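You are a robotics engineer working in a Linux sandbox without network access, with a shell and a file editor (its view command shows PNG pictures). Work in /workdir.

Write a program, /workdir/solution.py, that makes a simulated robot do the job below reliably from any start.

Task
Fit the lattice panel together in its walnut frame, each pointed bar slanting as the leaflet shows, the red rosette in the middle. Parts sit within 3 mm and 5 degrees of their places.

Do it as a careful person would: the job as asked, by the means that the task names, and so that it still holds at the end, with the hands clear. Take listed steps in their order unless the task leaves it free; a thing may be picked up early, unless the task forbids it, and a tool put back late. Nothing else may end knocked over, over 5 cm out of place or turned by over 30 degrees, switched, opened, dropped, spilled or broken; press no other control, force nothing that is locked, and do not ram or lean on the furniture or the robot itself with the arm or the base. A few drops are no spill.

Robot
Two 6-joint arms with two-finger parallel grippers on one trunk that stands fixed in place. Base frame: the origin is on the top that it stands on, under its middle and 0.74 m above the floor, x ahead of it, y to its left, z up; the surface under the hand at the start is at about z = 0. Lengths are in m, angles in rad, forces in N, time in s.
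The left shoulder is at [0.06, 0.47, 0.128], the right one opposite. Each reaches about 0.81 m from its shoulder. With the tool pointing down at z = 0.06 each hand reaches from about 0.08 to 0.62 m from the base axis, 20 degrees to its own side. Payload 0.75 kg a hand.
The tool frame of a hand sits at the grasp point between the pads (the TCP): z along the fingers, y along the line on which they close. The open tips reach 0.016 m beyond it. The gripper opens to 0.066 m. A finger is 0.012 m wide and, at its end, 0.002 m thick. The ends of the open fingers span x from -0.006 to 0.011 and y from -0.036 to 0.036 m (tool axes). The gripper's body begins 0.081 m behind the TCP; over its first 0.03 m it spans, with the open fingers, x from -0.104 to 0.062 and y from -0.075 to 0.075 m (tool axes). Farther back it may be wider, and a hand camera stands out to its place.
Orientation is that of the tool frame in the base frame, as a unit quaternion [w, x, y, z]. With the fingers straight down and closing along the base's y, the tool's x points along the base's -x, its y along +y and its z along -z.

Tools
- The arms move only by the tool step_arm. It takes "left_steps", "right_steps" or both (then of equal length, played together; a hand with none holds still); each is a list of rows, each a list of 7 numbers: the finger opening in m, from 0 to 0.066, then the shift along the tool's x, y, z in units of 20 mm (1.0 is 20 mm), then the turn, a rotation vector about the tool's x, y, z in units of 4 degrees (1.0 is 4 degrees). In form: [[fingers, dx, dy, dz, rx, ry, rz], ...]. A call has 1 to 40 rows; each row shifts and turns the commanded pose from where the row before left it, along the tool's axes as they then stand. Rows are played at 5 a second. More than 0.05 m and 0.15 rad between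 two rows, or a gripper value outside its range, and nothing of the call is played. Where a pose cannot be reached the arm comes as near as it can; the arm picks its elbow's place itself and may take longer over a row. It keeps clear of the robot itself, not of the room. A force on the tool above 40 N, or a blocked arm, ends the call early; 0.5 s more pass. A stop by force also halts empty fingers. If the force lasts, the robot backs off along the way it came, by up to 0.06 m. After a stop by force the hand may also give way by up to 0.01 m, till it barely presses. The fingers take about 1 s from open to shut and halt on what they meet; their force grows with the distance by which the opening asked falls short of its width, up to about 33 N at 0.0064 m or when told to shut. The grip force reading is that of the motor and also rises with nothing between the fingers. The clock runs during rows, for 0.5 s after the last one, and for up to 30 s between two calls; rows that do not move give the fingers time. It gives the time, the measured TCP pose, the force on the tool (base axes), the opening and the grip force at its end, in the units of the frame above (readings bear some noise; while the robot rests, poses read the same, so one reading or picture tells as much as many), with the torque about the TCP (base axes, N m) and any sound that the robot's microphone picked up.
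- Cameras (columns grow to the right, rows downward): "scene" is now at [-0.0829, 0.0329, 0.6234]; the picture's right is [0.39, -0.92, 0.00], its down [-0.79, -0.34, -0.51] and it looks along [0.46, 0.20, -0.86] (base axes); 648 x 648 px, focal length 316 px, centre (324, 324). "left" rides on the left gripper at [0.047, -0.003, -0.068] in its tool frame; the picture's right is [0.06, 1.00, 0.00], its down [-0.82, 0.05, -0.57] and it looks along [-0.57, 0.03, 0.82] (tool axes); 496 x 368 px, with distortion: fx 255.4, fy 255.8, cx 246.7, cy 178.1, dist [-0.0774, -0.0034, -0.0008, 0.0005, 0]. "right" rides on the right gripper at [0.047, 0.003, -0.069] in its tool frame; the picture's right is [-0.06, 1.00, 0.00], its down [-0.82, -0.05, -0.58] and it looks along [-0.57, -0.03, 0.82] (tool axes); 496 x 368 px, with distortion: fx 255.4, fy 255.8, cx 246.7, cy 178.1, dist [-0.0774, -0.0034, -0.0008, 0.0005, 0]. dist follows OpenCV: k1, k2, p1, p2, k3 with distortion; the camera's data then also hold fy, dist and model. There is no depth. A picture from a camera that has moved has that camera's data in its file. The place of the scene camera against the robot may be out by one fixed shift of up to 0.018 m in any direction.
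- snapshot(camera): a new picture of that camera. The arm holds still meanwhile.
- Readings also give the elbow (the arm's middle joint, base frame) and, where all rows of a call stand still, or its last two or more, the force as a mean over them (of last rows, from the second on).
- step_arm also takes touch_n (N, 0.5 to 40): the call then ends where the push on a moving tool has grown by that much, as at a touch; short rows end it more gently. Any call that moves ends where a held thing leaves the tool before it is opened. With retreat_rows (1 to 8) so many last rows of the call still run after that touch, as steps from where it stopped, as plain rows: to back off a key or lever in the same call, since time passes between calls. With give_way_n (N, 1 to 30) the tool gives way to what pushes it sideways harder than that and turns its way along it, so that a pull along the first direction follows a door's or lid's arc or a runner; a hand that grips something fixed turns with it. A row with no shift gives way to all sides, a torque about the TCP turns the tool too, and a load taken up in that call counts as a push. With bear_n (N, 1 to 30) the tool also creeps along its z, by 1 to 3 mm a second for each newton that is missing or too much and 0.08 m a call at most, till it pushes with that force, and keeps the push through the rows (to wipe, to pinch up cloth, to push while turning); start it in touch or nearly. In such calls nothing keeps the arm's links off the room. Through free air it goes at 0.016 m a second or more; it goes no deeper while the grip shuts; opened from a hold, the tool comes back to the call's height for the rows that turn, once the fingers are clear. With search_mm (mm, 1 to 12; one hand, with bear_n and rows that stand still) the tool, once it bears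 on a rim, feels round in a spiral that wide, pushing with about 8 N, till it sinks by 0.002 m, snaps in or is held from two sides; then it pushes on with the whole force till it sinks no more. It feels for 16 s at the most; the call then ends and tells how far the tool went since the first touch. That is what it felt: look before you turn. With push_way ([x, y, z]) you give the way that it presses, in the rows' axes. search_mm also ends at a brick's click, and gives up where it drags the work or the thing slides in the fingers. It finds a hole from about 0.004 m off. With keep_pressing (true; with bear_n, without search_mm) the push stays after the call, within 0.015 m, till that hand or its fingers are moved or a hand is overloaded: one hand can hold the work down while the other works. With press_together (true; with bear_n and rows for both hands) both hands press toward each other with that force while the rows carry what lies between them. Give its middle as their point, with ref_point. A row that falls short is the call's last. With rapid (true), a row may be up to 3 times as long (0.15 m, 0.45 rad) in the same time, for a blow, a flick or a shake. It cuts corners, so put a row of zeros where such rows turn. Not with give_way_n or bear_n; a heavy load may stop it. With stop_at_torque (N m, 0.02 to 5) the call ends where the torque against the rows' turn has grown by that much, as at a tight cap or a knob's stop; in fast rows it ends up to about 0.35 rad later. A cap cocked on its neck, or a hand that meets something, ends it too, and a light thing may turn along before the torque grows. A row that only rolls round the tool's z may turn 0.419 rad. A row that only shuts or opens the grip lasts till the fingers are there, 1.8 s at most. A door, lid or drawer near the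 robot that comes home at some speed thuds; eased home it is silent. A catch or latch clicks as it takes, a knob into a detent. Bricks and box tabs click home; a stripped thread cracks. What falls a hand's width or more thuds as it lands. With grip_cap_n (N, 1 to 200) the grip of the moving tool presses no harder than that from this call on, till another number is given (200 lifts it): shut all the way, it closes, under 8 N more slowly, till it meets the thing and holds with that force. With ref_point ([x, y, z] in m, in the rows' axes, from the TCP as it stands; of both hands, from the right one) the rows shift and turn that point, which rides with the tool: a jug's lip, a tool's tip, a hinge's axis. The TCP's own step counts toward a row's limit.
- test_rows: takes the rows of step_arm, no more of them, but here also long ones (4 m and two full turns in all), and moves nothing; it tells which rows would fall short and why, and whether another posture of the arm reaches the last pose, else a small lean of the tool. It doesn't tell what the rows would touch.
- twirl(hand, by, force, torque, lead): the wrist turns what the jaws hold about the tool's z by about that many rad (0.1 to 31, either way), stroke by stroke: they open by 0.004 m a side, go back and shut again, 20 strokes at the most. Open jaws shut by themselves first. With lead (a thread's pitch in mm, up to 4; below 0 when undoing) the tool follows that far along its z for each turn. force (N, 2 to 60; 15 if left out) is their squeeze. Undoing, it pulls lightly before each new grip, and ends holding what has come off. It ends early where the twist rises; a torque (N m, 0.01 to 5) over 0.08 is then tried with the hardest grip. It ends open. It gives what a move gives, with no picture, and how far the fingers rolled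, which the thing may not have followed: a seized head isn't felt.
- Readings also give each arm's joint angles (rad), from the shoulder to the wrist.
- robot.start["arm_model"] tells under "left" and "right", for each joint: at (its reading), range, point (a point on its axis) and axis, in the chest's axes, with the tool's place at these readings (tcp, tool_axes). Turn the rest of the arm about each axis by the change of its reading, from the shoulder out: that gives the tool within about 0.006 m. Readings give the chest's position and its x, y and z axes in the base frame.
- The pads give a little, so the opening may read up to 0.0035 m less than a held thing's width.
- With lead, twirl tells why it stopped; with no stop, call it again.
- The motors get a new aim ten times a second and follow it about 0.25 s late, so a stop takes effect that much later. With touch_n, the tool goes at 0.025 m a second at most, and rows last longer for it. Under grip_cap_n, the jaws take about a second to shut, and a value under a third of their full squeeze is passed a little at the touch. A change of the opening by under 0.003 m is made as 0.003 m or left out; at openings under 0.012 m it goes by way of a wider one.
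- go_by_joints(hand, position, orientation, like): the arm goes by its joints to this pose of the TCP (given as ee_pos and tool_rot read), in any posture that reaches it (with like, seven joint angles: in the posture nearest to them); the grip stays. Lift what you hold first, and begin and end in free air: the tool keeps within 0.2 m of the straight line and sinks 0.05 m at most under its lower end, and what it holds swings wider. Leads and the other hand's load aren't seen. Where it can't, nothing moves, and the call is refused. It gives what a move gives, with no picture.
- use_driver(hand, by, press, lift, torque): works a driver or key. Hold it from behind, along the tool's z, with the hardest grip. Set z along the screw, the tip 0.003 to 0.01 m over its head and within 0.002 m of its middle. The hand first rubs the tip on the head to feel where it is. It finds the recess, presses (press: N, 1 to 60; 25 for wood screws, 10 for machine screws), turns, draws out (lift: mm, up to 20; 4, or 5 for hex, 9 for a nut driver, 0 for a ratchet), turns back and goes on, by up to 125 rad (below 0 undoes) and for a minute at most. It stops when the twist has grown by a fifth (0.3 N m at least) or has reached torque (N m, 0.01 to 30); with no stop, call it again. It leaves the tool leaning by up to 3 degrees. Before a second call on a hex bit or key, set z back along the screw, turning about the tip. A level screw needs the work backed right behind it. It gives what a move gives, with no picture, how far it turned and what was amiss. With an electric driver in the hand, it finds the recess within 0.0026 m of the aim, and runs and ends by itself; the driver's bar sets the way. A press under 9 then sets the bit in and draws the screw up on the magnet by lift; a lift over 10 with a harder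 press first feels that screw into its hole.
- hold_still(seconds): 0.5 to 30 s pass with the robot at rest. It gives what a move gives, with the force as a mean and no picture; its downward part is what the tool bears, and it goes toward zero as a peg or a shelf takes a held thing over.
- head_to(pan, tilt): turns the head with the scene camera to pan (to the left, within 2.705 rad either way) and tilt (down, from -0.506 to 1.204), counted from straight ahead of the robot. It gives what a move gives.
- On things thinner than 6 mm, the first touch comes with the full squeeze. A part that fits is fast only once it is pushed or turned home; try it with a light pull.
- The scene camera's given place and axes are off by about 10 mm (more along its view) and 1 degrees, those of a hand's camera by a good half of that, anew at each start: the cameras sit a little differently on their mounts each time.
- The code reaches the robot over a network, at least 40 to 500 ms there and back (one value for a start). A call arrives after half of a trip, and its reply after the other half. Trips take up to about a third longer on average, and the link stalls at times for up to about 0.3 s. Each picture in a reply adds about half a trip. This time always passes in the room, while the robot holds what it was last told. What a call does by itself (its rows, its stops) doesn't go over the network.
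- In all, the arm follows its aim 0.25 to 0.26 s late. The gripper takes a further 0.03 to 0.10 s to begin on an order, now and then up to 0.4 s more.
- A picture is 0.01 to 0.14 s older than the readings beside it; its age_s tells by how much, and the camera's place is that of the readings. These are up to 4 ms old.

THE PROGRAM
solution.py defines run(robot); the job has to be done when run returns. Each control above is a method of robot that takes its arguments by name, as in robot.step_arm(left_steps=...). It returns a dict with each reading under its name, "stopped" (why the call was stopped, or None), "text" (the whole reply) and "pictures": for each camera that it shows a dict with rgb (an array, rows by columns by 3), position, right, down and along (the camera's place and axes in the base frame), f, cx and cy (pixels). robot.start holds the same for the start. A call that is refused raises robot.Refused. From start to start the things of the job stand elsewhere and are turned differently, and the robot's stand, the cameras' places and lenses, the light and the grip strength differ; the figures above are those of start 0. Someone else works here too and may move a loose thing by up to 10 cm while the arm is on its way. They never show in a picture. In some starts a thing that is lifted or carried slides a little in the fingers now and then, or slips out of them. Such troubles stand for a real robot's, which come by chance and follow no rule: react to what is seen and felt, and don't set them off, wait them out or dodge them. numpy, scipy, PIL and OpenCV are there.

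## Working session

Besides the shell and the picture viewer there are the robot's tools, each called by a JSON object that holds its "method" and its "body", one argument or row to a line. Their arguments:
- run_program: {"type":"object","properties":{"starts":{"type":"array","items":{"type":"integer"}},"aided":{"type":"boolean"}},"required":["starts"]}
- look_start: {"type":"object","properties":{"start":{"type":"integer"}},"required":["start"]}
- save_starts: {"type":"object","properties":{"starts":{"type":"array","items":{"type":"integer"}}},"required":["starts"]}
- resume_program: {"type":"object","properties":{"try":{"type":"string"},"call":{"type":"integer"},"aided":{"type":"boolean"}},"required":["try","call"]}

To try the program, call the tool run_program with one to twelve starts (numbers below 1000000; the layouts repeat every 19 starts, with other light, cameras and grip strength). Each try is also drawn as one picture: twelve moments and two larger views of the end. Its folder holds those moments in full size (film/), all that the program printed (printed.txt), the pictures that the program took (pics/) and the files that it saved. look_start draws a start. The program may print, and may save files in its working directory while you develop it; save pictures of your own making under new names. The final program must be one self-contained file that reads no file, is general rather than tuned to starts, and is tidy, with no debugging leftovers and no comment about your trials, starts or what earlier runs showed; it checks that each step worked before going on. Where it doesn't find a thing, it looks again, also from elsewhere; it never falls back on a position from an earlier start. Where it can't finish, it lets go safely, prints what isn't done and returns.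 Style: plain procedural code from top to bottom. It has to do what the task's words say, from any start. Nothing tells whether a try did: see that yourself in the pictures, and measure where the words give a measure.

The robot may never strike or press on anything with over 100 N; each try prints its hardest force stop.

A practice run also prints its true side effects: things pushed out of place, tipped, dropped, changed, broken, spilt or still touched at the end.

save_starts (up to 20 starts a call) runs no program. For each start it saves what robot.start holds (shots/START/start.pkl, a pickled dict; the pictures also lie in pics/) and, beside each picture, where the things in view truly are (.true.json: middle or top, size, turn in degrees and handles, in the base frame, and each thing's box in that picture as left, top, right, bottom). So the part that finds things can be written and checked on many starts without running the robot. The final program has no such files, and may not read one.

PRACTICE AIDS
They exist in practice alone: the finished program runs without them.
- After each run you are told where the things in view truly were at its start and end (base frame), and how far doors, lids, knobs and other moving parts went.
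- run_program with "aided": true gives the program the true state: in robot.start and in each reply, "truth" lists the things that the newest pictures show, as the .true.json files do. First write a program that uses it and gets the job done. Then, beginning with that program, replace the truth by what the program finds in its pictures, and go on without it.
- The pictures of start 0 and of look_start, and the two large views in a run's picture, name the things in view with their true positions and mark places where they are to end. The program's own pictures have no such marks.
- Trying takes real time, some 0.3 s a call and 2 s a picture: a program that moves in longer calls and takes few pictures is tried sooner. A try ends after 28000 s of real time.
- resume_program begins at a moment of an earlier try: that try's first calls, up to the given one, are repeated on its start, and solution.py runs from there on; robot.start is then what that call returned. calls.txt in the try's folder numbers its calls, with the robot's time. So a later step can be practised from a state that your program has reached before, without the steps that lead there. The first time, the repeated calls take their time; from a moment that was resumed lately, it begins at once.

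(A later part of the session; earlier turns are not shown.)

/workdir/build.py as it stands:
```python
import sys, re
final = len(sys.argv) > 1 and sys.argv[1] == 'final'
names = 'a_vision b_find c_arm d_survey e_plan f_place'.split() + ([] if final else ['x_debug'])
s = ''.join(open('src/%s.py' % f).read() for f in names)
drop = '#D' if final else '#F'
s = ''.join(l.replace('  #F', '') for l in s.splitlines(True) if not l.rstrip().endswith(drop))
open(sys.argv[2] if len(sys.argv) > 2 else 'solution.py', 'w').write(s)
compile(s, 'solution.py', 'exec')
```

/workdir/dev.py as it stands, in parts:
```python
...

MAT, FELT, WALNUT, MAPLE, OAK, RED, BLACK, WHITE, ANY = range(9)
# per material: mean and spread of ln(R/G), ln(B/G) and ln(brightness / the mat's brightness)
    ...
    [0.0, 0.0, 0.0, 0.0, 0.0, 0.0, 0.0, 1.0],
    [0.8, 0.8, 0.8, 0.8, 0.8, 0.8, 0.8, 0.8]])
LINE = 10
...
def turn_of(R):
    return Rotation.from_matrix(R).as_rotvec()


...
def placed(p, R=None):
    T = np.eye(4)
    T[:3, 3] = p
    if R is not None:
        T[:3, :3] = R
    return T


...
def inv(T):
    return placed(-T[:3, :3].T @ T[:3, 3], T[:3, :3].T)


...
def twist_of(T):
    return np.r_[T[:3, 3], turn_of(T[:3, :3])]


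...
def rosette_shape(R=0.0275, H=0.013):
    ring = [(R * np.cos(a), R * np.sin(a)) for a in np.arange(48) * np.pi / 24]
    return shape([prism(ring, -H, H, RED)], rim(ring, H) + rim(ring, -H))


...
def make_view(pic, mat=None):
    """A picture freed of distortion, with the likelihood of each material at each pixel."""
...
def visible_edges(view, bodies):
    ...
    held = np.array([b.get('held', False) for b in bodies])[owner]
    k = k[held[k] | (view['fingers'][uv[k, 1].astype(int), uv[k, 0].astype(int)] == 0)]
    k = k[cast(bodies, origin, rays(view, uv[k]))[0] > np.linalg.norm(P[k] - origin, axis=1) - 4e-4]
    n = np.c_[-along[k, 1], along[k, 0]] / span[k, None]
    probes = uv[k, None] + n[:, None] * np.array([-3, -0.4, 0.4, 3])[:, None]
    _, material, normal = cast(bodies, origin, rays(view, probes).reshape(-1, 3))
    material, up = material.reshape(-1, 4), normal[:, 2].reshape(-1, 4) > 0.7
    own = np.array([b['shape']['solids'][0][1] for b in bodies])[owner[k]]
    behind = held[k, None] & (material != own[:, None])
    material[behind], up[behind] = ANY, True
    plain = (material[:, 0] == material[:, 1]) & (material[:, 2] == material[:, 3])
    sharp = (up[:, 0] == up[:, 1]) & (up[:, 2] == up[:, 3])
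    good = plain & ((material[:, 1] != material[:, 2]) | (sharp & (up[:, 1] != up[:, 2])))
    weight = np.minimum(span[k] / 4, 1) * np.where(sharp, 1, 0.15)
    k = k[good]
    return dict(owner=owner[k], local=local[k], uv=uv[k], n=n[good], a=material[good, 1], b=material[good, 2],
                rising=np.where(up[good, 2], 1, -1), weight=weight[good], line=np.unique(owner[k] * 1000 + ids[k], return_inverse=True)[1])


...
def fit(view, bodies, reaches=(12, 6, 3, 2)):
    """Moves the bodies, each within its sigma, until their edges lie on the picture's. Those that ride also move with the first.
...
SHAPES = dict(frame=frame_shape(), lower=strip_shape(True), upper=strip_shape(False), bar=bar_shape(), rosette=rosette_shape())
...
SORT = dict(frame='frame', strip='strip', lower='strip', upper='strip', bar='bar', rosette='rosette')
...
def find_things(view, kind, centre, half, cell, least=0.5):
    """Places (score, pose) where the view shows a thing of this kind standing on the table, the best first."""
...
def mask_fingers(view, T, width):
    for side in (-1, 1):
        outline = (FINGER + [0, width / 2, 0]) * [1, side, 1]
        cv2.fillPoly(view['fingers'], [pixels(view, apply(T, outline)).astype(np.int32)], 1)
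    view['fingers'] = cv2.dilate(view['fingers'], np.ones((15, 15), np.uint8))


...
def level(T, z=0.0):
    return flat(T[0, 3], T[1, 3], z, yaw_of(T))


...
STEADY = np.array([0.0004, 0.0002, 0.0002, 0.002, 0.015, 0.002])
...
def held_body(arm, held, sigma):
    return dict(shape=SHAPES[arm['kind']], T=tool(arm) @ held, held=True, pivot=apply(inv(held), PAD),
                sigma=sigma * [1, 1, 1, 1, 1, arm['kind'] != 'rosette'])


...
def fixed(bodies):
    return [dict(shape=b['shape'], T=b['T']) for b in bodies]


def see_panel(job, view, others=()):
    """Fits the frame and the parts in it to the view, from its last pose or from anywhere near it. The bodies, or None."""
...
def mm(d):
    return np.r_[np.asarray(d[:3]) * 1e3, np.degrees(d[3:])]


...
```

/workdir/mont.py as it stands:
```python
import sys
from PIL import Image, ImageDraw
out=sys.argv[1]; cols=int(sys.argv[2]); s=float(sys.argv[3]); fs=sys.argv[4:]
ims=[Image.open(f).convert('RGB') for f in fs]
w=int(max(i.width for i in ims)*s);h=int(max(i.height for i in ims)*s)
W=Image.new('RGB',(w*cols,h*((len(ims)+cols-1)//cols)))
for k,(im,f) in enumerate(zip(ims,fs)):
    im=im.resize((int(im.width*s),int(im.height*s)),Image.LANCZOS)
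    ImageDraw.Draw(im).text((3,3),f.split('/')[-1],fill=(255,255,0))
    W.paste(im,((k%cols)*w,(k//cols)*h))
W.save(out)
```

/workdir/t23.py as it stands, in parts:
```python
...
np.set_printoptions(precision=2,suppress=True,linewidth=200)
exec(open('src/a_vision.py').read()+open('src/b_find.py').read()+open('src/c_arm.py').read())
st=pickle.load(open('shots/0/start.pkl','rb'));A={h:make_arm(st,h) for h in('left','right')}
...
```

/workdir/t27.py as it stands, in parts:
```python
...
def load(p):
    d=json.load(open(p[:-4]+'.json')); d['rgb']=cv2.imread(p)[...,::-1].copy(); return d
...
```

View /workdir/v/a.png

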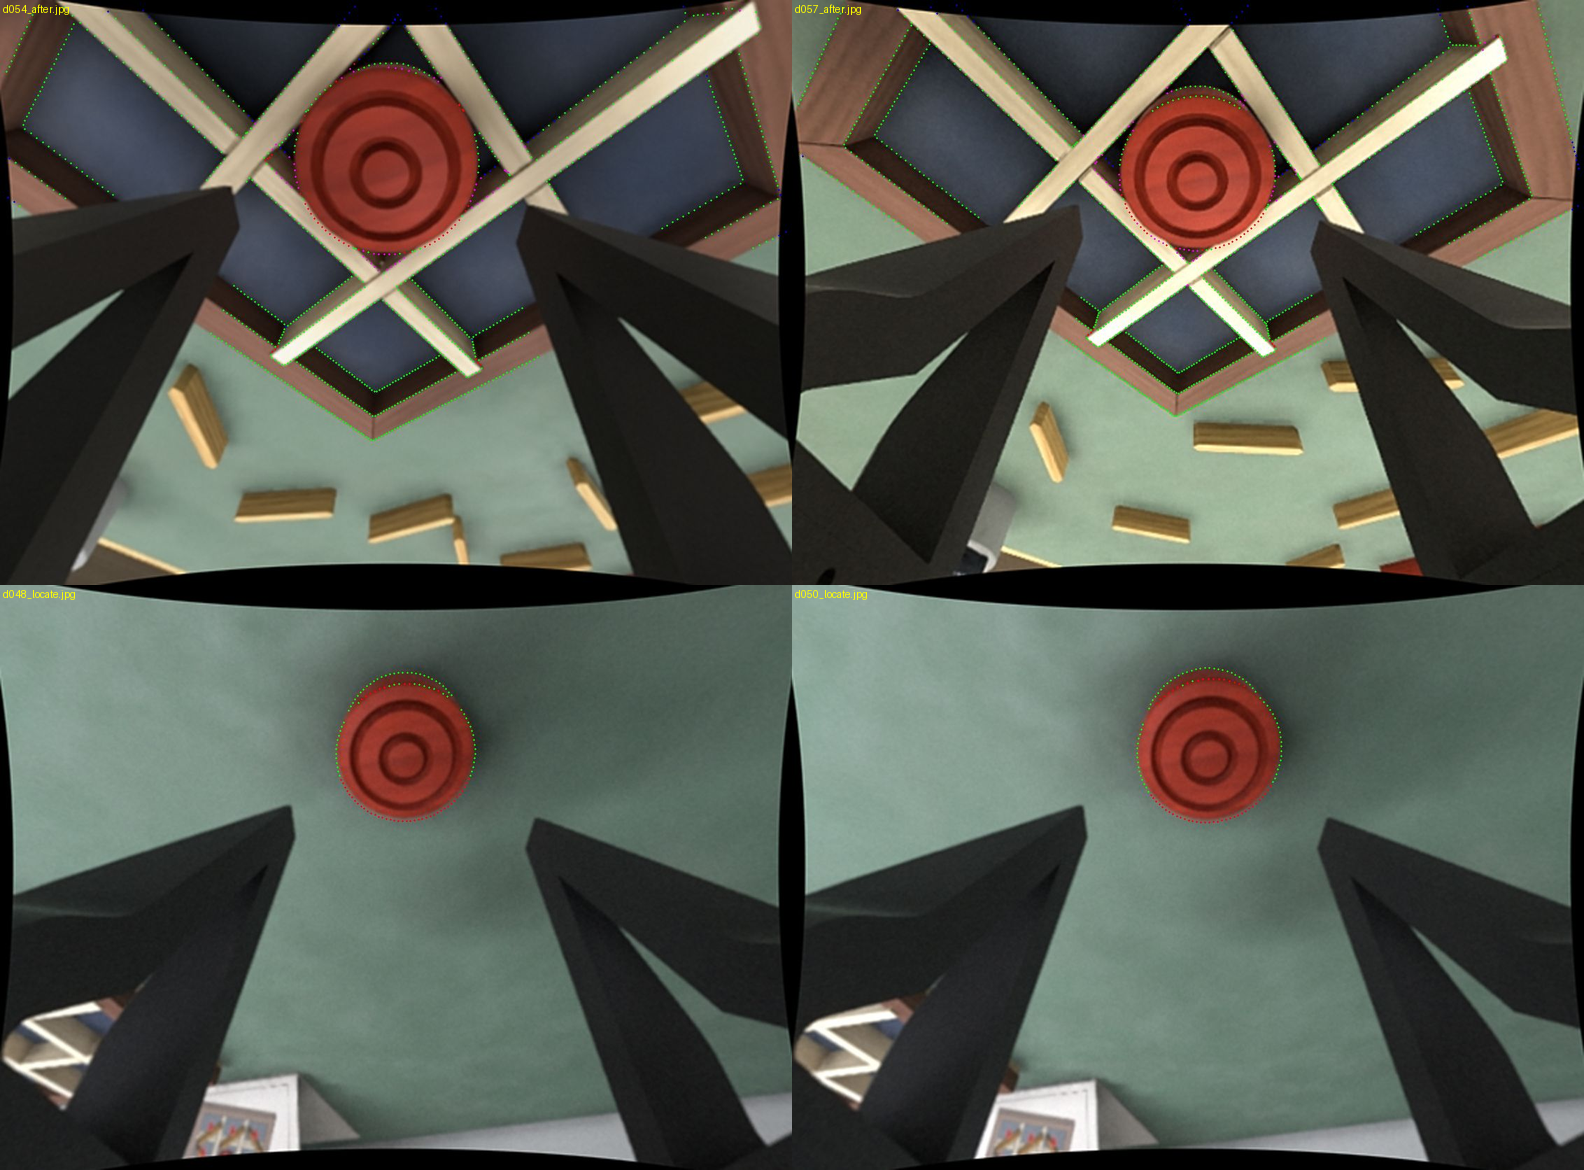

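```bash
cd /workdir; python3 - <<'EOF'
p='src/a_vision.py'; s=open(p).read()
s=s.replace("behind = held[k, None] & (material != own[:, None])","behind = (held[k] | (own == RED))[:, None] & (material != own[:, None])")
open(p,'w').write(s)
EOF
python3 build.py dbg dev.py; cat > t35.py <<'EOF'
import pickle, sys, glob
G = {}
exec(open('dev.py').read(), G)
globals().update({k: v for k, v in G.items() if not k.startswith('__')})
def view_of(d):
    v = make_view(d['pic'], d['arm'].get('mat')); v['T'] = d['T']; mask_fingers(v, d['tool'], d['arm']['width']); return v
if __name__ == '__main__':
  for name in sys.argv[1:]:
    D = pickle.load(open('data/%s.pkl' % name, 'rb'))
    for i, d in enumerate(D):
        if d['caller'] != 'locate': continue
        v = view_of(d); part = d['part']; sort = SORT[part['kind']]
        found = sorted(find_things(v, sort, part['T'][:2, 3], 0.03, 0.0015, 0.4), key=lambda f: np.linalg.norm(f[1][:2, 3] - part['T'][:2, 3]))
        if not found: print(i, 'none'); continue
        out = []
        for sz, st in ((0.0003, 0), (0.003, 0), (0.003, 0.01)):
            bs = [dict(shape=SHAPES['upper' if part['kind'] == 'strip' else part['kind']], T=found[0][1] @ placed([a, 0, 0]), sigma=np.array([0.008, 0.004, sz, st, st, 0 if sort == 'rosette' else 0.06])) for a in ((0, 0.006, -0.006) if sort == 'strip' else (0,))]
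            for b in bs: fit(v, [b], (12, 6, 3, 2, 2))
            b = max(bs, key=lambda b: b['support'])
            out.append('%.2f z %4.1f sd %.1f' % (b['support'], (b['T'][2, 3] - found[0][1][2, 3]) * 1e3, np.sqrt(b['cov'][2, 2]) * 1e3) + (' tilt %s' % np.degrees(turn_of(level(b['T'])[:3, :3].T @ b['T'][:3, :3]))[:2] if st else ''))
        print(name[-3:], i, d['arm']['hand'][0], '%-8s' % part['kind'], 'h %3.0f' % (d['tool'][2, 3] * 1e3), ' | '.join(out))
EOF
python3 t35.py 014_start102 014_start103 > t35a.out & python3 t35.py 014_start100 014_start111 > t35b.out; wait; cat t35a.out t35b.out
```

```text
102 14 l strip    h  77 0.99 z -0.2 sd 0.3 | 0.99 z -1.1 sd 0.4 | 0.99 z -1.1 sd 0.7 tilt [ 0.6 -0. ]
102 15 l strip    h  86 0.87 z -0.1 sd 0.3 | 0.88 z -0.7 sd 0.5 | 0.87 z -0.7 sd 0.8 tilt [ 0.4 -0. ]
102 16 l lower    h  52 0.99 z -0.0 sd 0.3 | 0.99 z -0.8 sd 0.4 | 0.99 z -1.2 sd 0.7 tilt [-0.2 -0.2]
102 25 l strip    h  84 0.89 z -0.1 sd 0.3 | 0.88 z -0.8 sd 0.5 | 0.89 z -0.9 sd 0.8 tilt [ 0.5 -0.1]
102 26 l lower    h  51 0.99 z -0.1 sd 0.3 | 0.99 z -1.0 sd 0.4 | 0.99 z -1.1 sd 0.7 tilt [-0.2 -0.1]
102 35 l upper    h  83 0.97 z  0.0 sd 0.3 | 0.99 z -1.2 sd 0.5 | 0.99 z -1.0 sd 0.8 tilt [0.  0.1]
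102 36 l upper    h  51 0.93 z -0.0 sd 0.3 | 0.99 z -1.5 sd 0.4 | 0.99 z -1.6 sd 0.7 tilt [ 0. -0.]
102 46 l strip    h  83 0.98 z -0.2 sd 0.3 | 0.99 z -1.2 sd 0.4 | 0.99 z -1.0 sd 0.7 tilt [0.4 0.1]
102 47 l upper    h  53 0.95 z -0.0 sd 0.3 | 0.99 z -1.5 sd 0.4 | 0.99 z -1.5 sd 0.7 tilt [-0.1 -0. ]
102 57 l rosette  h  92 0.60 z -0.2 sd 0.3 | 0.83 z -3.4 sd 0.2 | 0.99 z -3.9 sd 0.2 tilt [0.2 1.2]
102 58 l rosette  h  92 0.52 z -0.3 sd 0.3 | 0.81 z -3.4 sd 0.2 | 0.99 z -4.0 sd 0.2 tilt [0.3 1.4]
102 59 l rosette  h  94 0.61 z -0.2 sd 0.3 | 0.87 z -3.6 sd 0.2 | 1.00 z -4.1 sd 0.2 tilt [0.2 1.1]
102 60 l rosette  h  89 0.57 z -0.4 sd 0.3 | 0.82 z -3.3 sd 0.2 | 1.00 z -3.8 sd 0.2 tilt [0.4 1.1]
103 14 l strip    h  82 0.89 z -0.1 sd 0.3 | 0.88 z -1.0 sd 0.5 | 0.88 z -1.1 sd 0.8 tilt [-0.5  0.1]
103 15 l lower    h  51 0.99 z -0.1 sd 0.3 | 0.99 z -0.8 sd 0.4 | 0.99 z -0.7 sd 0.6 tilt [-0.  -0.1]
103 27 l strip    h  85 0.99 z -0.2 sd 0.3 | 0.99 z -0.9 sd 0.4 | 0.99 z -1.0 sd 0.7 tilt [ 0.6 -0.1]
103 28 l strip    h  78 0.90 z -0.1 sd 0.3 | 0.92 z -1.5 sd 0.5 | 0.91 z -1.6 sd 0.8 tilt [ 0.6 -0.1]
103 29 l lower    h  51 0.97 z -0.1 sd 0.3 | 1.00 z -1.8 sd 0.4 | 1.00 z -1.9 sd 0.6 tilt [-0. -0.]
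103 39 l upper    h  83 0.99 z -0.0 sd 0.3 | 0.99 z -1.3 sd 0.5 | 0.99 z -1.4 sd 0.9 tilt [ 0.  -0.1]
103 40 l upper    h  50 0.99 z -0.1 sd 0.3 | 0.99 z -1.0 sd 0.4 | 0.99 z -1.3 sd 0.7 tilt [-0.1 -0.2]
103 53 l strip    h  82 0.98 z -0.2 sd 0.3 | 0.99 z -1.3 sd 0.5 | 0.98 z -1.5 sd 0.7 tilt [ 0.6 -0.2]
103 54 l upper    h  51 0.92 z -0.0 sd 0.3 | 0.99 z -1.2 sd 0.4 | 0.99 z -1.4 sd 0.7 tilt [-0.1 -0.1]
103 97 l rosette  h  94 0.52 z -0.1 sd 0.3 | 0.52 z -15.6 sd 0.5 | 0.54 z -15.7 sd 0.5 tilt [ 0.2 -0.4]
103 98 l rosette  h  88 0.55 z -0.2 sd 0.3 | 0.57 z -14.7 sd 0.4 | 0.56 z -14.8 sd 0.4 tilt [ 0.2 -0.3]
103 99 l rosette  h  87 0.58 z -0.1 sd 0.3 | 0.55 z -14.8 sd 0.4 | 0.58 z -14.8 sd 0.4 tilt [ 0.  -0.4]
103 100 l rosette  h  89 0.57 z -0.1 sd 0.3 | 0.56 z -15.2 sd 0.4 | 0.56 z -15.1 sd 0.4 tilt [ 0.  -0.3]
100 14 l strip    h  82 0.88 z  0.0 sd 0.3 | 0.88 z  0.0 sd 0.4 | 0.88 z -0.2 sd 0.8 tilt [ 0.6 -0.2]
100 15 l lower    h  53 0.99 z  0.0 sd 0.3 | 0.99 z -0.5 sd 0.4 | 0.99 z -0.2 sd 0.6 tilt [0.  0.2]
100 24 l strip    h  81 0.97 z -0.2 sd 0.3 | 0.97 z -0.7 sd 0.4 | 0.97 z -0.8 sd 0.6 tilt [ 0.7 -0.1]
100 25 l strip    h  82 0.98 z -0.1 sd 0.2 | 0.98 z -0.3 sd 0.4 | 0.98 z -0.3 sd 0.6 tilt [ 0.5 -0.1]
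100 26 l strip    h  80 0.88 z -0.1 sd 0.2 | 0.89 z -0.5 sd 0.5 | 0.90 z -0.7 sd 0.8 tilt [ 0.7 -0.3]
100 27 l lower    h  52 0.99 z  0.0 sd 0.3 | 0.99 z -0.7 sd 0.4 | 0.99 z -0.5 sd 0.6 tilt [0.  0.1]
100 36 l upper    h  83 0.99 z -0.1 sd 0.3 | 0.99 z -0.5 sd 0.5 | 0.99 z -0.5 sd 0.8 tilt [ 0. -0.]
100 37 l upper    h  49 0.99 z -0.1 sd 0.2 | 0.99 z -0.3 sd 0.3 | 0.99 z -0.3 sd 0.7 tilt [-0.  0.]
100 46 l upper    h  82 0.99 z -0.0 sd 0.3 | 0.99 z -0.7 sd 0.4 | 0.99 z -0.7 sd 0.8 tilt [-0. -0.]
100 47 l upper    h  50 0.99 z -0.1 sd 0.3 | 0.99 z -0.5 sd 0.3 | 0.99 z -0.7 sd 0.6 tilt [-0.  -0.1]
100 57 l rosette  h  93 0.64 z -0.3 sd 0.3 | 0.95 z -3.7 sd 0.2 | 0.99 z -3.9 sd 0.2 tilt [ 0.3 -0.7]
100 58 l rosette  h  60 0.86 z -2.4 sd 0.1 | 0.86 z -3.2 sd 0.1 | 0.89 z -3.4 sd 0.1 tilt [ 0.9 -0.7]
100 67 l bar      h  84 0.99 z  0.1 sd 0.3 | 0.98 z  0.4 sd 0.6 | 0.98 z  0.4 sd 0.7 tilt [0.  0.1]
100 68 l bar      h  52 0.99 z  0.0 sd 0.3 | 0.99 z  0.4 sd 0.5 | 0.99 z  0.4 sd 0.5 tilt [0.  0.1]
100 77 r bar      h  83 0.82 z -0.0 sd 0.3 | 0.96 z -2.8 sd 0.7 | 0.99 z -2.2 sd 0.8 tilt [-0.4  0. ]
100 78 r bar      h  50 0.77 z -0.1 sd 0.3 | 0.99 z -2.4 sd 0.4 | 0.99 z -2.4 sd 0.5 tilt [-0.3 -0. ]
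100 89 r bar      h  80 0.83 z -0.0 sd 0.3 | 0.99 z -2.8 sd 0.6 | 0.99 z -2.4 sd 0.7 tilt [-0.2 -0.1]
100 90 r bar      h  53 0.82 z -0.1 sd 0.3 | 0.98 z -2.6 sd 0.5 | 0.99 z -2.5 sd 0.5 tilt [-0.3  0.1]
100 99 r bar      h  84 0.92 z -0.1 sd 0.3 | 0.93 z -1.8 sd 0.6 | 0.95 z -1.8 sd 0.7 tilt [-0.4 -0.2]
100 100 r bar      h  49 0.90 z -0.1 sd 0.3 | 0.93 z -1.3 sd 0.4 | 0.95 z -1.5 sd 0.5 tilt [-0.3 -0.2]
100 112 r bar      h  80 0.89 z -0.1 sd 0.3 | 0.97 z -3.1 sd 0.6 | 0.96 z -3.4 sd 0.8 tilt [0.2 0.3]
100 113 r bar      h  53 0.75 z -0.1 sd 0.3 | 0.96 z -2.8 sd 0.5 | 0.97 z -3.4 sd 0.6 tilt [0.1 0.5]
100 131 r bar      h  79 0.86 z -0.0 sd 0.3 | 0.97 z -3.7 sd 0.6 | 0.98 z -3.7 sd 0.7 tilt [ 0.4 -0. ]
100 132 r bar      h  53 0.82 z -0.0 sd 0.3 | 0.96 z -3.7 sd 0.4 | 0.99 z -3.6 sd 0.5 tilt [0.5 0. ]
100 146 l bar      h  64 0.96 z  0.0 sd 0.3 | 0.96 z  0.0 sd 0.4 | 0.99 z -0.1 sd 0.5 tilt [-0.4 -0.4]
100 147 l bar      h  54 0.98 z  0.1 sd 0.2 | 0.98 z  0.4 sd 0.4 | 0.99 z  0.3 sd 0.4 tilt [-0.3 -0.4]
100 158 l bar      h  67 0.97 z  0.0 sd 0.3 | 0.97 z  0.2 sd 0.5 | 0.97 z -0.1 sd 0.7 tilt [ 0.1 -0.3]
100 159 l bar      h  49 0.93 z  0.0 sd 0.2 | 0.93 z -0.0 sd 0.4 | 0.99 z -0.3 sd 0.4 tilt [ 0.2 -0.4]
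111 14 l strip    h  81 0.87 z  0.1 sd 0.3 | 0.87 z  0.3 sd 0.4 | 0.88 z  0.3 sd 0.7 tilt [-0.5  0.1]
111 15 l lower    h  52 0.99 z -0.0 sd 0.2 | 0.99 z -0.0 sd 0.3 | 0.99 z  0.3 sd 0.5 tilt [-0.  -0.2]
111 24 l strip    h  83 0.99 z  0.1 sd 0.3 | 0.99 z  0.4 sd 0.4 | 0.99 z  0.3 sd 0.6 tilt [ 0.4 -0.2]
111 25 l strip    h  84 0.99 z -0.1 sd 0.2 | 0.98 z -0.2 sd 0.4 | 0.98 z -0.5 sd 0.6 tilt [ 0.6 -0.3]
111 26 l strip    h  77 0.87 z  0.0 sd 0.3 | 0.87 z  0.3 sd 0.4 | 0.88 z -0.1 sd 0.7 tilt [ 0.6 -0.3]
111 27 l lower    h  50 0.98 z  0.0 sd 0.2 | 0.98 z  0.1 sd 0.3 | 0.98 z  0.0 sd 0.5 tilt [-0. -0.]
111 36 l upper    h  82 0.88 z  0.1 sd 0.3 | 0.88 z  0.3 sd 0.4 | 0.88 z  0.4 sd 0.8 tilt [0. 0.]
111 37 l upper    h  51 0.98 z  0.1 sd 0.3 | 0.98 z  0.6 sd 0.3 | 0.98 z  0.5 sd 0.5 tilt [ 0.  -0.1]
111 48 l upper    h  84 0.88 z  0.0 sd 0.2 | 0.88 z  0.0 sd 0.4 | 0.88 z  0.2 sd 0.8 tilt [0.  0.1]
111 49 l upper    h  48 0.99 z  0.2 sd 0.2 | 0.96 z  0.4 sd 0.3 | 0.99 z  0.2 sd 0.5 tilt [ 0.  -0.1]
111 81 l rosette  h  94 0.94 z -1.5 sd 0.2 | 0.98 z -2.7 sd 0.2 | 0.96 z -2.6 sd 0.2 tilt [-0.2 -0.4]
111 82 l rosette  h  59 0.89 z -2.5 sd 0.1 | 0.91 z -2.9 sd 0.1 | 0.99 z -3.0 sd 0.1 tilt [0.5 0.2]
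111 94 r bar      h  79 0.98 z -0.0 sd 0.3 | 0.98 z -0.6 sd 1.3 | 0.98 z -0.7 sd 1.5 tilt [-0.1 -0. ]
111 95 r bar      h  52 0.84 z -0.0 sd 0.3 | 0.84 z -0.7 sd 2.2 | 0.84 z -0.7 sd 2.2 tilt [0. 0.]
```

```bash
cd /workdir; python3 mont.py v/a.png 2 0.7 $(ls runs/014_start103/*locate*.jpg | tail -4); tail -90 runs/014_start103/printed.txt | grep -v '^$' | head -24 | cut -c1-200
```

```text
 333   hover
 334    feet [-2.6 -0.5 21.9] [-2.3 -0.5 32.3] slid [-0.   0.   0.1 -0.   0.1 -0. ] 0.98 0.98 17 frame [ 0.   0.2  0.3 -0. ] 0.95 123 n 75 true [-1.8 -0.8 26.7] tilt 177
 334   lead
 341    feet [-5.1  0.9 11.8] [-4.3 -0.8 29.1] slid [-0.1  0.   0.   0.  -0.  -0. ] 0.94 0.94 17 frame [-0.7  0.4  0.  -0.2] 0.94 118 n 76 true [-3.3  0.2 20.7] tilt 175
 341   home
 343    feet [-2.2  0.2 13.9] [-2.   0.4 23.2] slid [-0.  0.  0.  0.  0. -0.] 0.98 0.98 18 frame [-0.1 -0.7 -0.   0.1] 0.94 113 n 77 true [-1.3  0.1 18.7] tilt 177
 345    feet [-0.5  0.3 10.4] [-0.3  0.4 19.3] slid [-0.2  0.   0.2 -0.   0.1 -0. ] 0.97 0.97 17 frame [ 0.2  0.1 -0.  -0. ] 0.94 108 n 78 true [ 0.7  1.  14.7] tilt 178
 345   trail
 351    feet [-3.9 -0.3 11.1] [-3.9  1.2 13.6] slid [-0.  -0.1  0.5  0.   0.4  0.1] 0.95 0.95 17 frame [-1.4 -0.5 -0.3  0.2] 0.95 108 n 79 true [-2.8  0.3 13.7] tilt 179
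 351   home
 353    feet [-0.4 -0.3  9.6] [-0.1 -0.8 21.2] slid [-0.  -0.   0.4 -0.   0.3  0. ] 0.95 0.95 16 frame [0.2 0.  0.1 0. ] 0.93 103 n 80 true [ 1.2 -1.  15.7] tilt 176
 353   trail
 359    feet [-1.1  0.3 10.6] [-1.1  1.8 12. ] slid [ 0.1  0.1  0.2 -0.   0.2 -0. ] 0.94 0.94 16 frame [-0.1 -0.9  0.5  0.1] 0.94 106 n 81 true [ 0.4  2.1 12.7] tilt 178
 359   down
 360    feet [-0.8  0.4  5.2] [-0.8  0.4  6.4] slid [ 0.1 -0.1  0.4  0.   0.3  0.1] 0.95 0.95 16 frame [ 0.1 -0.6 -0.2  0.2] 0.89 96 n 82 true [0.2 0.1 8.7] tilt 177
 362   release [ 0.3 -0.6]
 366   after 0.98/165 0.99/40 0.94/34 0.98/33 0.98/42 drift [-0.3 -4. ]
 366 move rosette [386.5 468.5] -> [0. 0.] left pitch 0 cost 0.0 direct 0.0
 372 locate rosette [-2.7  0.4 -0.1  0.   0.   0. ] support 0.52 met 40
 382 survey [350.3  52.3] ['bar', 'bar', 'bar', 'bar', 'bar', 'bar', 'bar', 'bar', 'rosette']
 382 move rosette [386.5 468.5] -> [0. 0.] left pitch 0 cost 0.5 direct 0.5
 393 locate rosette [-2.7  0.4 -0.2  0.   0.   0. ] support 0.54 met 44
 404 survey [350.3  52.3] ['strip', 'strip', 'bar', 'bar', 'bar', 'bar', 'bar', 'bar', 'bar', 'bar', 'rosette']
 404 move rosette [386.5 468.5] -> [0. 0.] left pitch 0 cost 0.5 direct 0.5
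```

View /workdir/v/a.png

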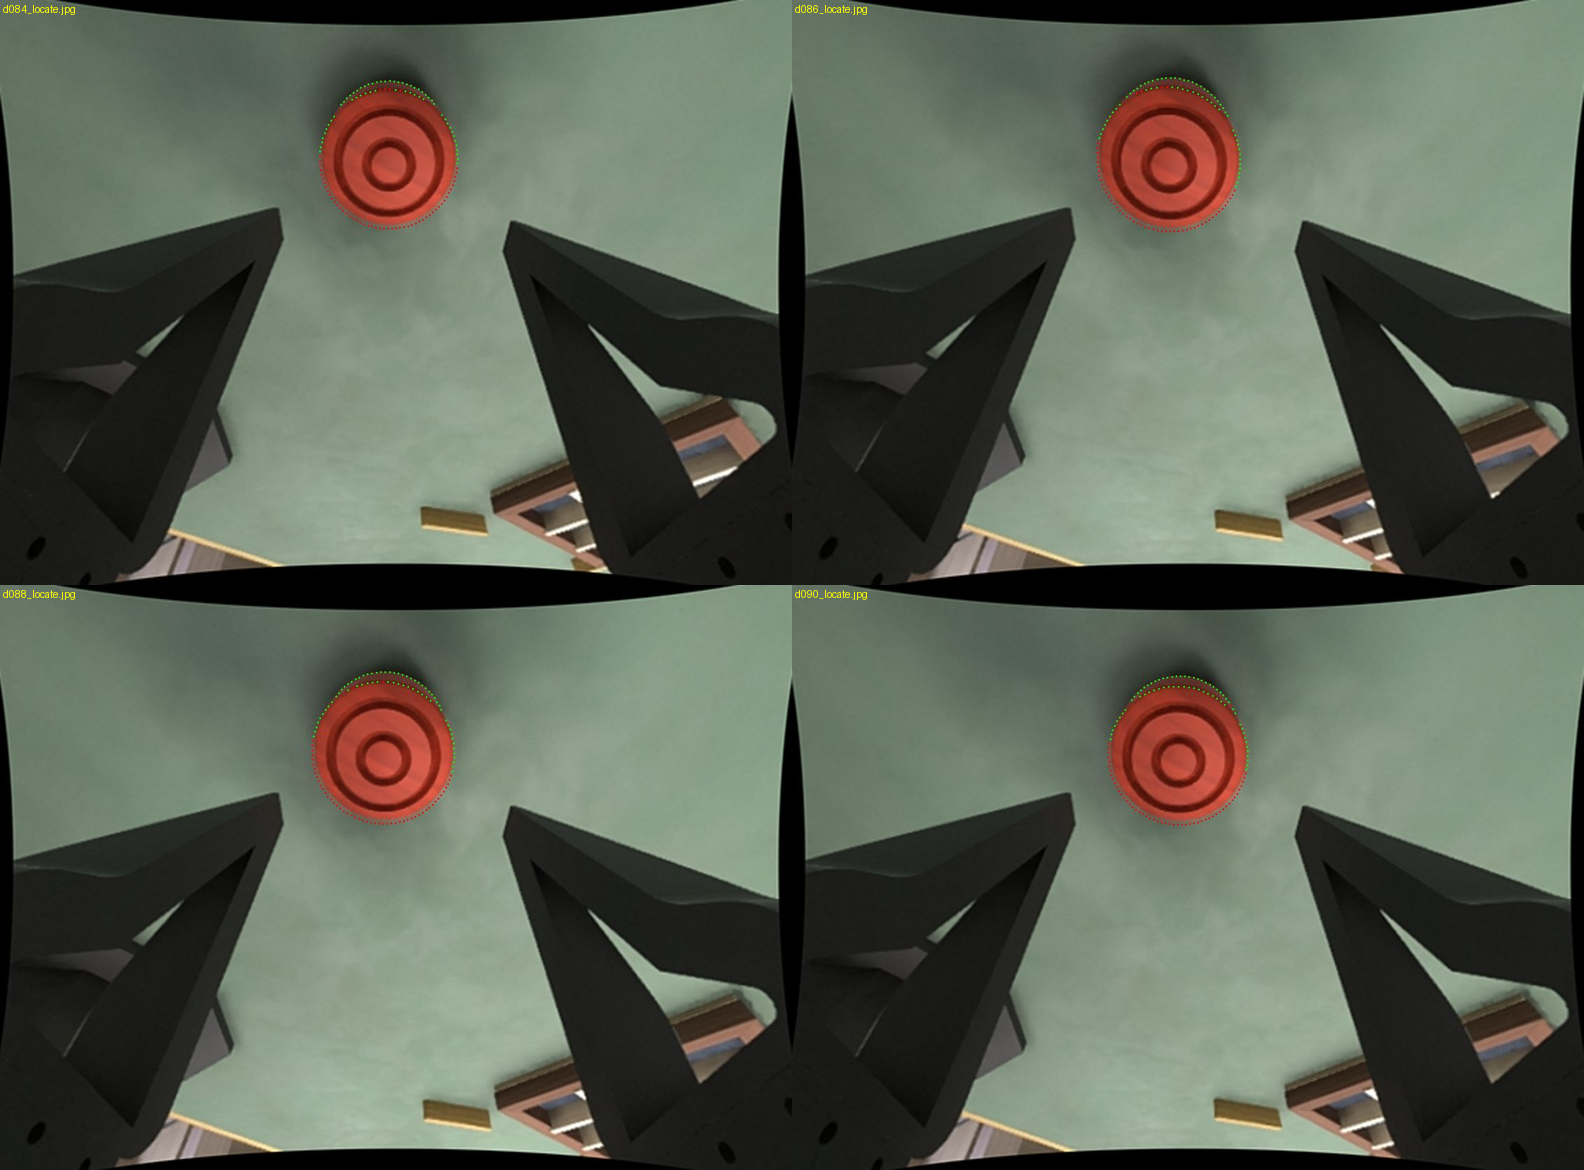

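```bash
cd /workdir; python3 - <<'EOF'
p='src/a_vision.py'; s=open(p).read()
s=s.replace("MAT, FELT, WALNUT, MAPLE, OAK, RED, BLACK, WHITE, ANY = range(9)","MAT, FELT, WALNUT, MAPLE, OAK, RED, BLACK, WHITE, ANY, NOT_RED = range(10)")
s=s.replace("""    [0.8, 0.8, 0.8, 0.8, 0.8, 0.8, 0.8, 0.8]])""","""    [0.8, 0.8, 0.8, 0.8, 0.8, 0.8, 0.8, 0.8],
    [0.9, 0.9, 0.9, 0.9, 0.9, 0.0, 0.9, 0.9]])""")
s=s.replace("""    material[behind], up[behind] = ANY, True
""","""    material, up = np.where(behind, np.where(own == RED, NOT_RED, ANY)[:, None], material), up | behind
""")
open(p,'w').write(s)
EOF
python3 build.py dbg dev.py; cat > t36.py <<'EOF'
from t35 import *
for name in sys.argv[1:]:
    D = pickle.load(open('data/%s.pkl' % name, 'rb'))
    n = 0
    for i, d in enumerate(D):
        if d['caller'] == 'locate' and d['part']['kind'] == 'rosette':
            v = view_of(d); part = d['part']
            found = sorted(find_things(v, 'rosette', part['T'][:2, 3], 0.03, 0.0015, 0.4), key=lambda f: np.linalg.norm(f[1][:2, 3] - part['T'][:2, 3]))
            out = []
            for R in (0.0275, 0.027):
                b = dict(shape=rosette_shape(R), T=found[0][1], sigma=np.array([0.008, 0.008, 0.003, 0.015, 0.015, 0]))
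                fit(v, [b], (12, 6, 3, 2, 2))
                out.append('%.2f z %4.1f' % (b['support'], (b['T'][2, 3] - 0.013) * 1e3))
            print(name, i, 'loose', out)
        if d['caller'] in ('insert', 'watch') and any(p['done'] and p['kind'] == 'rosette' for p in d['places']):
            n += 1
            if d['caller'] == 'watch' and n % 6: continue
            v = view_of(d)
            job = dict(places=d['places'], seen=d['seen'], frame=d['frame'])
            others = [held_body(d['arm'], d['arm']['held'], STEADY)] if d['caller'] == 'watch' else []
            bodies = see_panel(job, v, others)
            if not bodies: continue
            k = [b.get('place', {}).get('kind') for b in bodies].index('rosette')
            out = ['%.2f' % bodies[k]['support']]
            for R in (0.0275, 0.027):
                seat = job['seen'] @ bodies[k]['place']['T']
                b = dict(shape=rosette_shape(R), T=seat, sigma=np.array([0.001, 0.001, 0.003, 0.01, 0.01, 0]))
                fit(v, [b] + fixed(bodies[:k] + bodies[k + 1:] + others), (6, 3, 2, 2))
                out.append('%.2f/%2.0f %s' % (b['support'], b['met'], mm(twist_of(inv(seat) @ b['T']))[:5]))
            print(name, i, d['caller'], *out)
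EOF
python3 t36.py 014_start103 014_start102 014_start100 014_start109 > t35a.out & python3 t36.py 014_start104 014_start111 014_start108 014_start101 > t35b.out; wait; cat t35a.out t35b.out
```

```text
014_start103 97 loose ['1.00 z -4.8', '1.00 z -2.2']
014_start103 98 loose ['0.98 z -4.5', '0.99 z -1.9']
014_start103 99 loose ['1.00 z -4.5', '1.00 z -2.0']
014_start103 100 loose ['0.99 z -4.6', '0.99 z -2.1']
014_start102 57 loose ['0.99 z -3.9', '0.99 z -1.4']
014_start102 58 loose ['0.99 z -4.0', '0.98 z -1.5']
014_start102 59 loose ['0.99 z -4.1', '0.99 z -1.6']
014_start102 60 loose ['1.00 z -3.8', '1.00 z -1.3']
014_start100 57 loose ['0.99 z -3.9', '0.99 z -1.4']
014_start100 58 loose ['0.94 z -3.4', '0.93 z -1.6']
014_start100 66 insert 0.52 0.87/60 [ 0.  -0.8 -2.6  0.2 -0.5] 0.85/71 [ 0.7 -0.8 -0.4  0.  -0.6]
014_start100 74 watch 0.86 0.86/20 [ 0.2 -0.2  0.  -0.   0. ] 0.87/21 [ 0.7 -0.1 -0.1 -0.1 -0.2]
014_start100 76 insert 0.79 0.94/55 [-1.1 -1.1 -2.3  0.4 -0.1] 0.94/55 [ 0.1 -0.5 -0.7  0.3  0.2]
014_start100 83 watch 0.89 0.91/50 [-0.1 -0.2 -1.  -0.5  0.4] 0.85/50 [-0.8 -1.2  0.1 -0.2  0.2]
014_start100 88 insert 0.90 0.98/56 [ 0.5  0.3 -1.6 -0.3 -0.1] 0.91/58 [-0.3 -0.8 -0.1 -0.  -0.2]
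014_start100 92 watch 0.87 0.99/25 [ 0.8 -0.4 -2.4 -0.5  0.2] 0.99/25 [ 0.2 -0.2 -2.  -0.2 -0.1]
014_start100 98 insert 0.86 0.93/25 [ 0.2 -0.3 -1.5 -0.3  0.3] 0.93/25 [-0.2 -0.9 -0.8 -0.1 -0.1]
014_start100 107 watch 0.86 0.98/18 [-0.3 -0.1 -1.4 -0.1 -0.2] 0.98/19 [-0.6 -0.4 -1.5 -0.1 -0.1]
014_start100 111 insert 0.92 0.93/24 [-0.3  0.2 -2.  -0.5 -0. ] 0.91/24 [ 0.2 -0.1 -1.6 -0.1  0. ]
014_start100 116 watch 0.88 0.93/37 [ 0.6 -0.7 -1.5  0.1 -0.3] 0.89/35 [-0.1 -1.1 -0.6  0.1 -0.6]
014_start100 122 watch 0.88 0.87/34 [ 0.2 -0.9 -1.3 -0.1 -0.3] 0.87/34 [-0.5 -1.3 -0.1 -0.2 -0.5]
014_start100 128 watch 0.73 0.71/30 [ 0.3 -0.8 -1.1  0.  -0.3] 0.71/30 [ 0.1 -0.6 -0.7 -0.4 -0.4]
014_start100 130 insert 0.83 0.89/41 [ 0.6 -0.6 -1.7 -0.  -0.4] 0.87/40 [-0.3 -1.2 -0.1 -0.1 -0.6]
014_start100 137 watch 0.86 0.97/45 [ 0.7 -0.1 -1.1 -0.6 -0.4] 0.96/45 [ 0.1 -0.5 -0.7 -0.2 -0.7]
014_start100 143 watch 0.83 0.98/40 [ 0.8 -0.3 -0.9 -0.6 -0.9] 0.98/41 [ 0.4 -0.3 -0.8 -0.3 -1.1]
014_start100 145 insert 0.85 0.93/61 [ 1.   0.2 -1.7 -0.5 -0.3] 0.92/61 [-0.1 -0.9 -0.6 -0.3 -0.5]
014_start100 152 watch 0.83 0.00/ 0 [0. 0. 0. 0. 0.] 0.00/ 0 [0. 0. 0. 0. 0.]
014_start100 157 insert 0.63 0.91/31 [-1.  -1.1 -3.2  0.3 -0.8] 0.91/30 [-0.4 -0.4 -2.2  0.2 -0.3]
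014_start100 161 watch 0.78 0.81/45 [-0.4 -0.8 -0.9 -0.6 -0.3] 0.83/47 [-0.2 -0.2 -0.7 -0.8  0.1]
014_start100 167 watch 0.77 0.81/20 [ 0.5 -0.9 -1.  -0.3 -0.3] 0.86/21 [ 0.3 -0.5 -1.  -0.4 -0.1]
014_start100 168 insert 0.83 0.83/44 [-0.1 -0.6 -1.   0.1 -0.2] 0.89/48 [ 0.  -0.2 -0.7 -0.3  0.1]
014_start109 57 loose ['0.92 z -3.2', '0.93 z -0.8']
014_start109 58 loose ['0.89 z -3.1', '0.88 z -1.5']
014_start109 67 insert 0.73 0.82/55 [ 0.7  0.4 -2.  -0.1  0.1] 0.81/60 [ 1.3  0.3 -0.1 -0.1  0.2]
014_start109 75 watch 0.94 0.94/18 [ 0.2  0.1  0.   0.  -0.1] 0.94/18 [ 0.1  0.1 -0.5  0.  -0.1]
014_start109 80 insert 0.91 0.99/41 [ 0.7  0.8 -1.6  0.2  0.6] 0.97/40 [-0.1  0.2 -0.5  0.3  0.1]
014_start109 84 watch 0.98 0.98/14 [-0.2  0.5 -0.1 -0.2  0.1] 0.98/13 [-0.4  0.8 -0.4 -0.3  0. ]
014_start109 90 insert 0.91 0.93/28 [ 0.5  0.7 -1.4 -0.   0.6] 0.93/28 [ 0.   0.1 -0.9  0.1  0.2]
014_start109 99 watch 0.86 0.96/ 8 [ 0.2 -0.1 -0.3  0.  -0. ] 0.96/ 7 [ 0.2 -0.2 -0.6  0.1  0. ]
014_start109 100 insert 0.79 0.96/33 [-0.4 -0.  -1.7  0.6 -0.7] 0.97/33 [ 0.6  0.6 -0.6  0.4 -0.4]
014_start104 87 loose ['0.99 z -1.9', '0.96 z  0.1']
014_start104 88 loose ['0.98 z -1.5', '0.97 z  0.1']
014_start104 98 insert 0.55 0.89/62 [-0.4 -0.2 -3.   0.1 -0.8] 0.86/60 [ 0.6 -0.1 -1.2  0.  -0.7]
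014_start104 106 watch 0.28 0.00/ 0 [0. 0. 0. 0. 0.] 0.00/ 0 [0. 0. 0. 0. 0.]
014_start104 112 watch 0.00 0.00/ 0 [0. 0. 0. 0. 0.] 0.00/ 0 [0. 0. 0. 0. 0.]
014_start104 113 insert 0.77 0.90/31 [-0.2  0.5 -2.2 -0.2 -0.5] 0.90/30 [ 0.4 -0.1 -1.2  0.1 -0.3]
014_start104 121 watch 0.92 0.86/13 [ 0.9 -0.5 -0.4  0.1  0.2] 0.86/13 [ 0.9 -0.6 -0.9  0.1  0.2]
014_start104 124 insert 0.95 0.97/34 [ 0.7 -0.  -1.1 -0.3  0.5] 0.91/36 [ 0.2 -0.9  0.1  0.1  0.4]
014_start104 130 watch 0.89 0.91/21 [-0.2  0.  -0.8 -0.1  0. ] 0.92/21 [ 0.3  0.1 -0.8  0.   0. ]
014_start104 136 watch 0.91 0.91/18 [ 0.1 -0.1 -0.3  0.1 -0. ] 0.90/17 [ 0.3 -0.  -0.8  0.1 -0. ]
014_start104 140 insert 0.61 0.83/32 [-0.9  0.7 -2.8  0.5 -0.5] 0.85/31 [ 0.1  0.2 -1.5  0.5 -0.1]
014_start104 145 watch 0.88 0.90/27 [ 0.3 -0.4 -1.9  0.2  0.1] 0.90/27 [ 0.5  0.2 -0.6  0.   0.1]
014_start104 151 watch 0.94 0.94/33 [ 0.3 -0.6 -2.   0.3  0.4] 0.94/33 [ 0.4  0.1 -0.9  0.1  0.4]
014_start104 155 insert 0.91 0.95/34 [ 0.1 -0.7 -2.3  0.3  0.1] 0.93/38 [ 0.3  0.1 -0.2  0.3  0.1]
014_start104 160 watch 0.88 0.00/ 0 [-0.1 -0.  -0.6 -0.  -0. ] 0.00/ 0 [-0.  -0.1 -0.6 -0.  -0. ]
014_start104 165 insert 0.86 0.93/29 [ 0.8  0.4 -2.  -0.1  0.5] 0.93/30 [ 0.2 -0.2 -0.9  0.1  0.1]
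014_start104 169 watch 0.84 0.94/67 [ 0.9  0.1 -1.7 -0.4 -0.1] 0.91/69 [-0.7 -0.6  0.2 -0.3 -0.1]
014_start104 175 watch 0.91 0.91/20 [-0.4  0.1 -0.3  0.   0.1] 0.91/20 [-0.6  0.  -0.7 -0.1  0. ]
014_start104 178 insert 0.91 0.92/43 [ 0.3  0.4 -1.8  0.1  0.4] 0.90/42 [-0.6 -0.1 -0.5  0.2 -0. ]
014_start104 184 watch 0.91 0.91/29 [-0.  -0.5 -0.9  0.  -0.1] 0.91/30 [-0.7 -0.7  0.4 -0.1 -0.3]
014_start104 189 insert 0.81 0.83/34 [ 0.5 -0.3 -1.5 -0.   0.1] 0.82/36 [-0.  -0.4 -0.1 -0.2  0.1]
014_start104 194 watch 0.87 0.93/51 [ 0.1 -1.2 -2.9  0.4 -0.3] 0.93/50 [-0.1  0.  -1.2  0.1 -0.3]
014_start104 200 watch 0.87 0.99/20 [-0.1 -0.6 -1.4  0.1 -0.4] 0.99/20 [-0.2 -0.1 -1.3  0.1 -0.2]
014_start104 202 insert 0.93 0.93/36 [ 0.6 -0.1 -1.7  0.3 -0.4] 0.93/37 [ 0.4  0.5 -0.9 -0.1 -0.4]
014_start111 81 loose ['1.00 z -2.6', '1.00 z -0.2']
014_start111 82 loose ['0.99 z -3.0', '0.99 z -1.3']
014_start111 93 insert 0.66 0.80/56 [ 1.  -0.2 -2.1  0.   0. ] 0.74/62 [ 1.5 -0.2 -0.2  0.1 -0.1]
014_start108 61 loose ['0.99 z -3.4', '0.98 z -1.2']
014_start108 62 loose ['0.97 z -3.2', '0.95 z -1.7']
014_start108 72 insert 0.70 0.86/60 [ 0.1 -0.9 -2.4 -0.2 -0.5] 0.85/59 [ 0.   0.1 -0.5 -0.1 -0.7]
014_start101 59 loose ['1.00 z -2.8', '1.00 z -0.3']
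014_start101 60 loose ['0.97 z -2.0', '0.97 z -0.1']
014_start101 70 insert 0.55 0.87/58 [-0.8 -0.3 -3.1  0.2 -0.9] 0.87/72 [-0.  -0.2 -0.8  0.  -1. ]
014_start101 78 watch 0.00 0.00/ 0 [0. 0. 0. 0. 0.] 0.00/ 0 [0. 0. 0. 0. 0.]
014_start101 80 insert 0.67 0.93/30 [-1.1 -0.8 -3.   0.3 -0.6] 0.92/31 [-0.5 -0.1 -1.7  0.1 -0.2]
```

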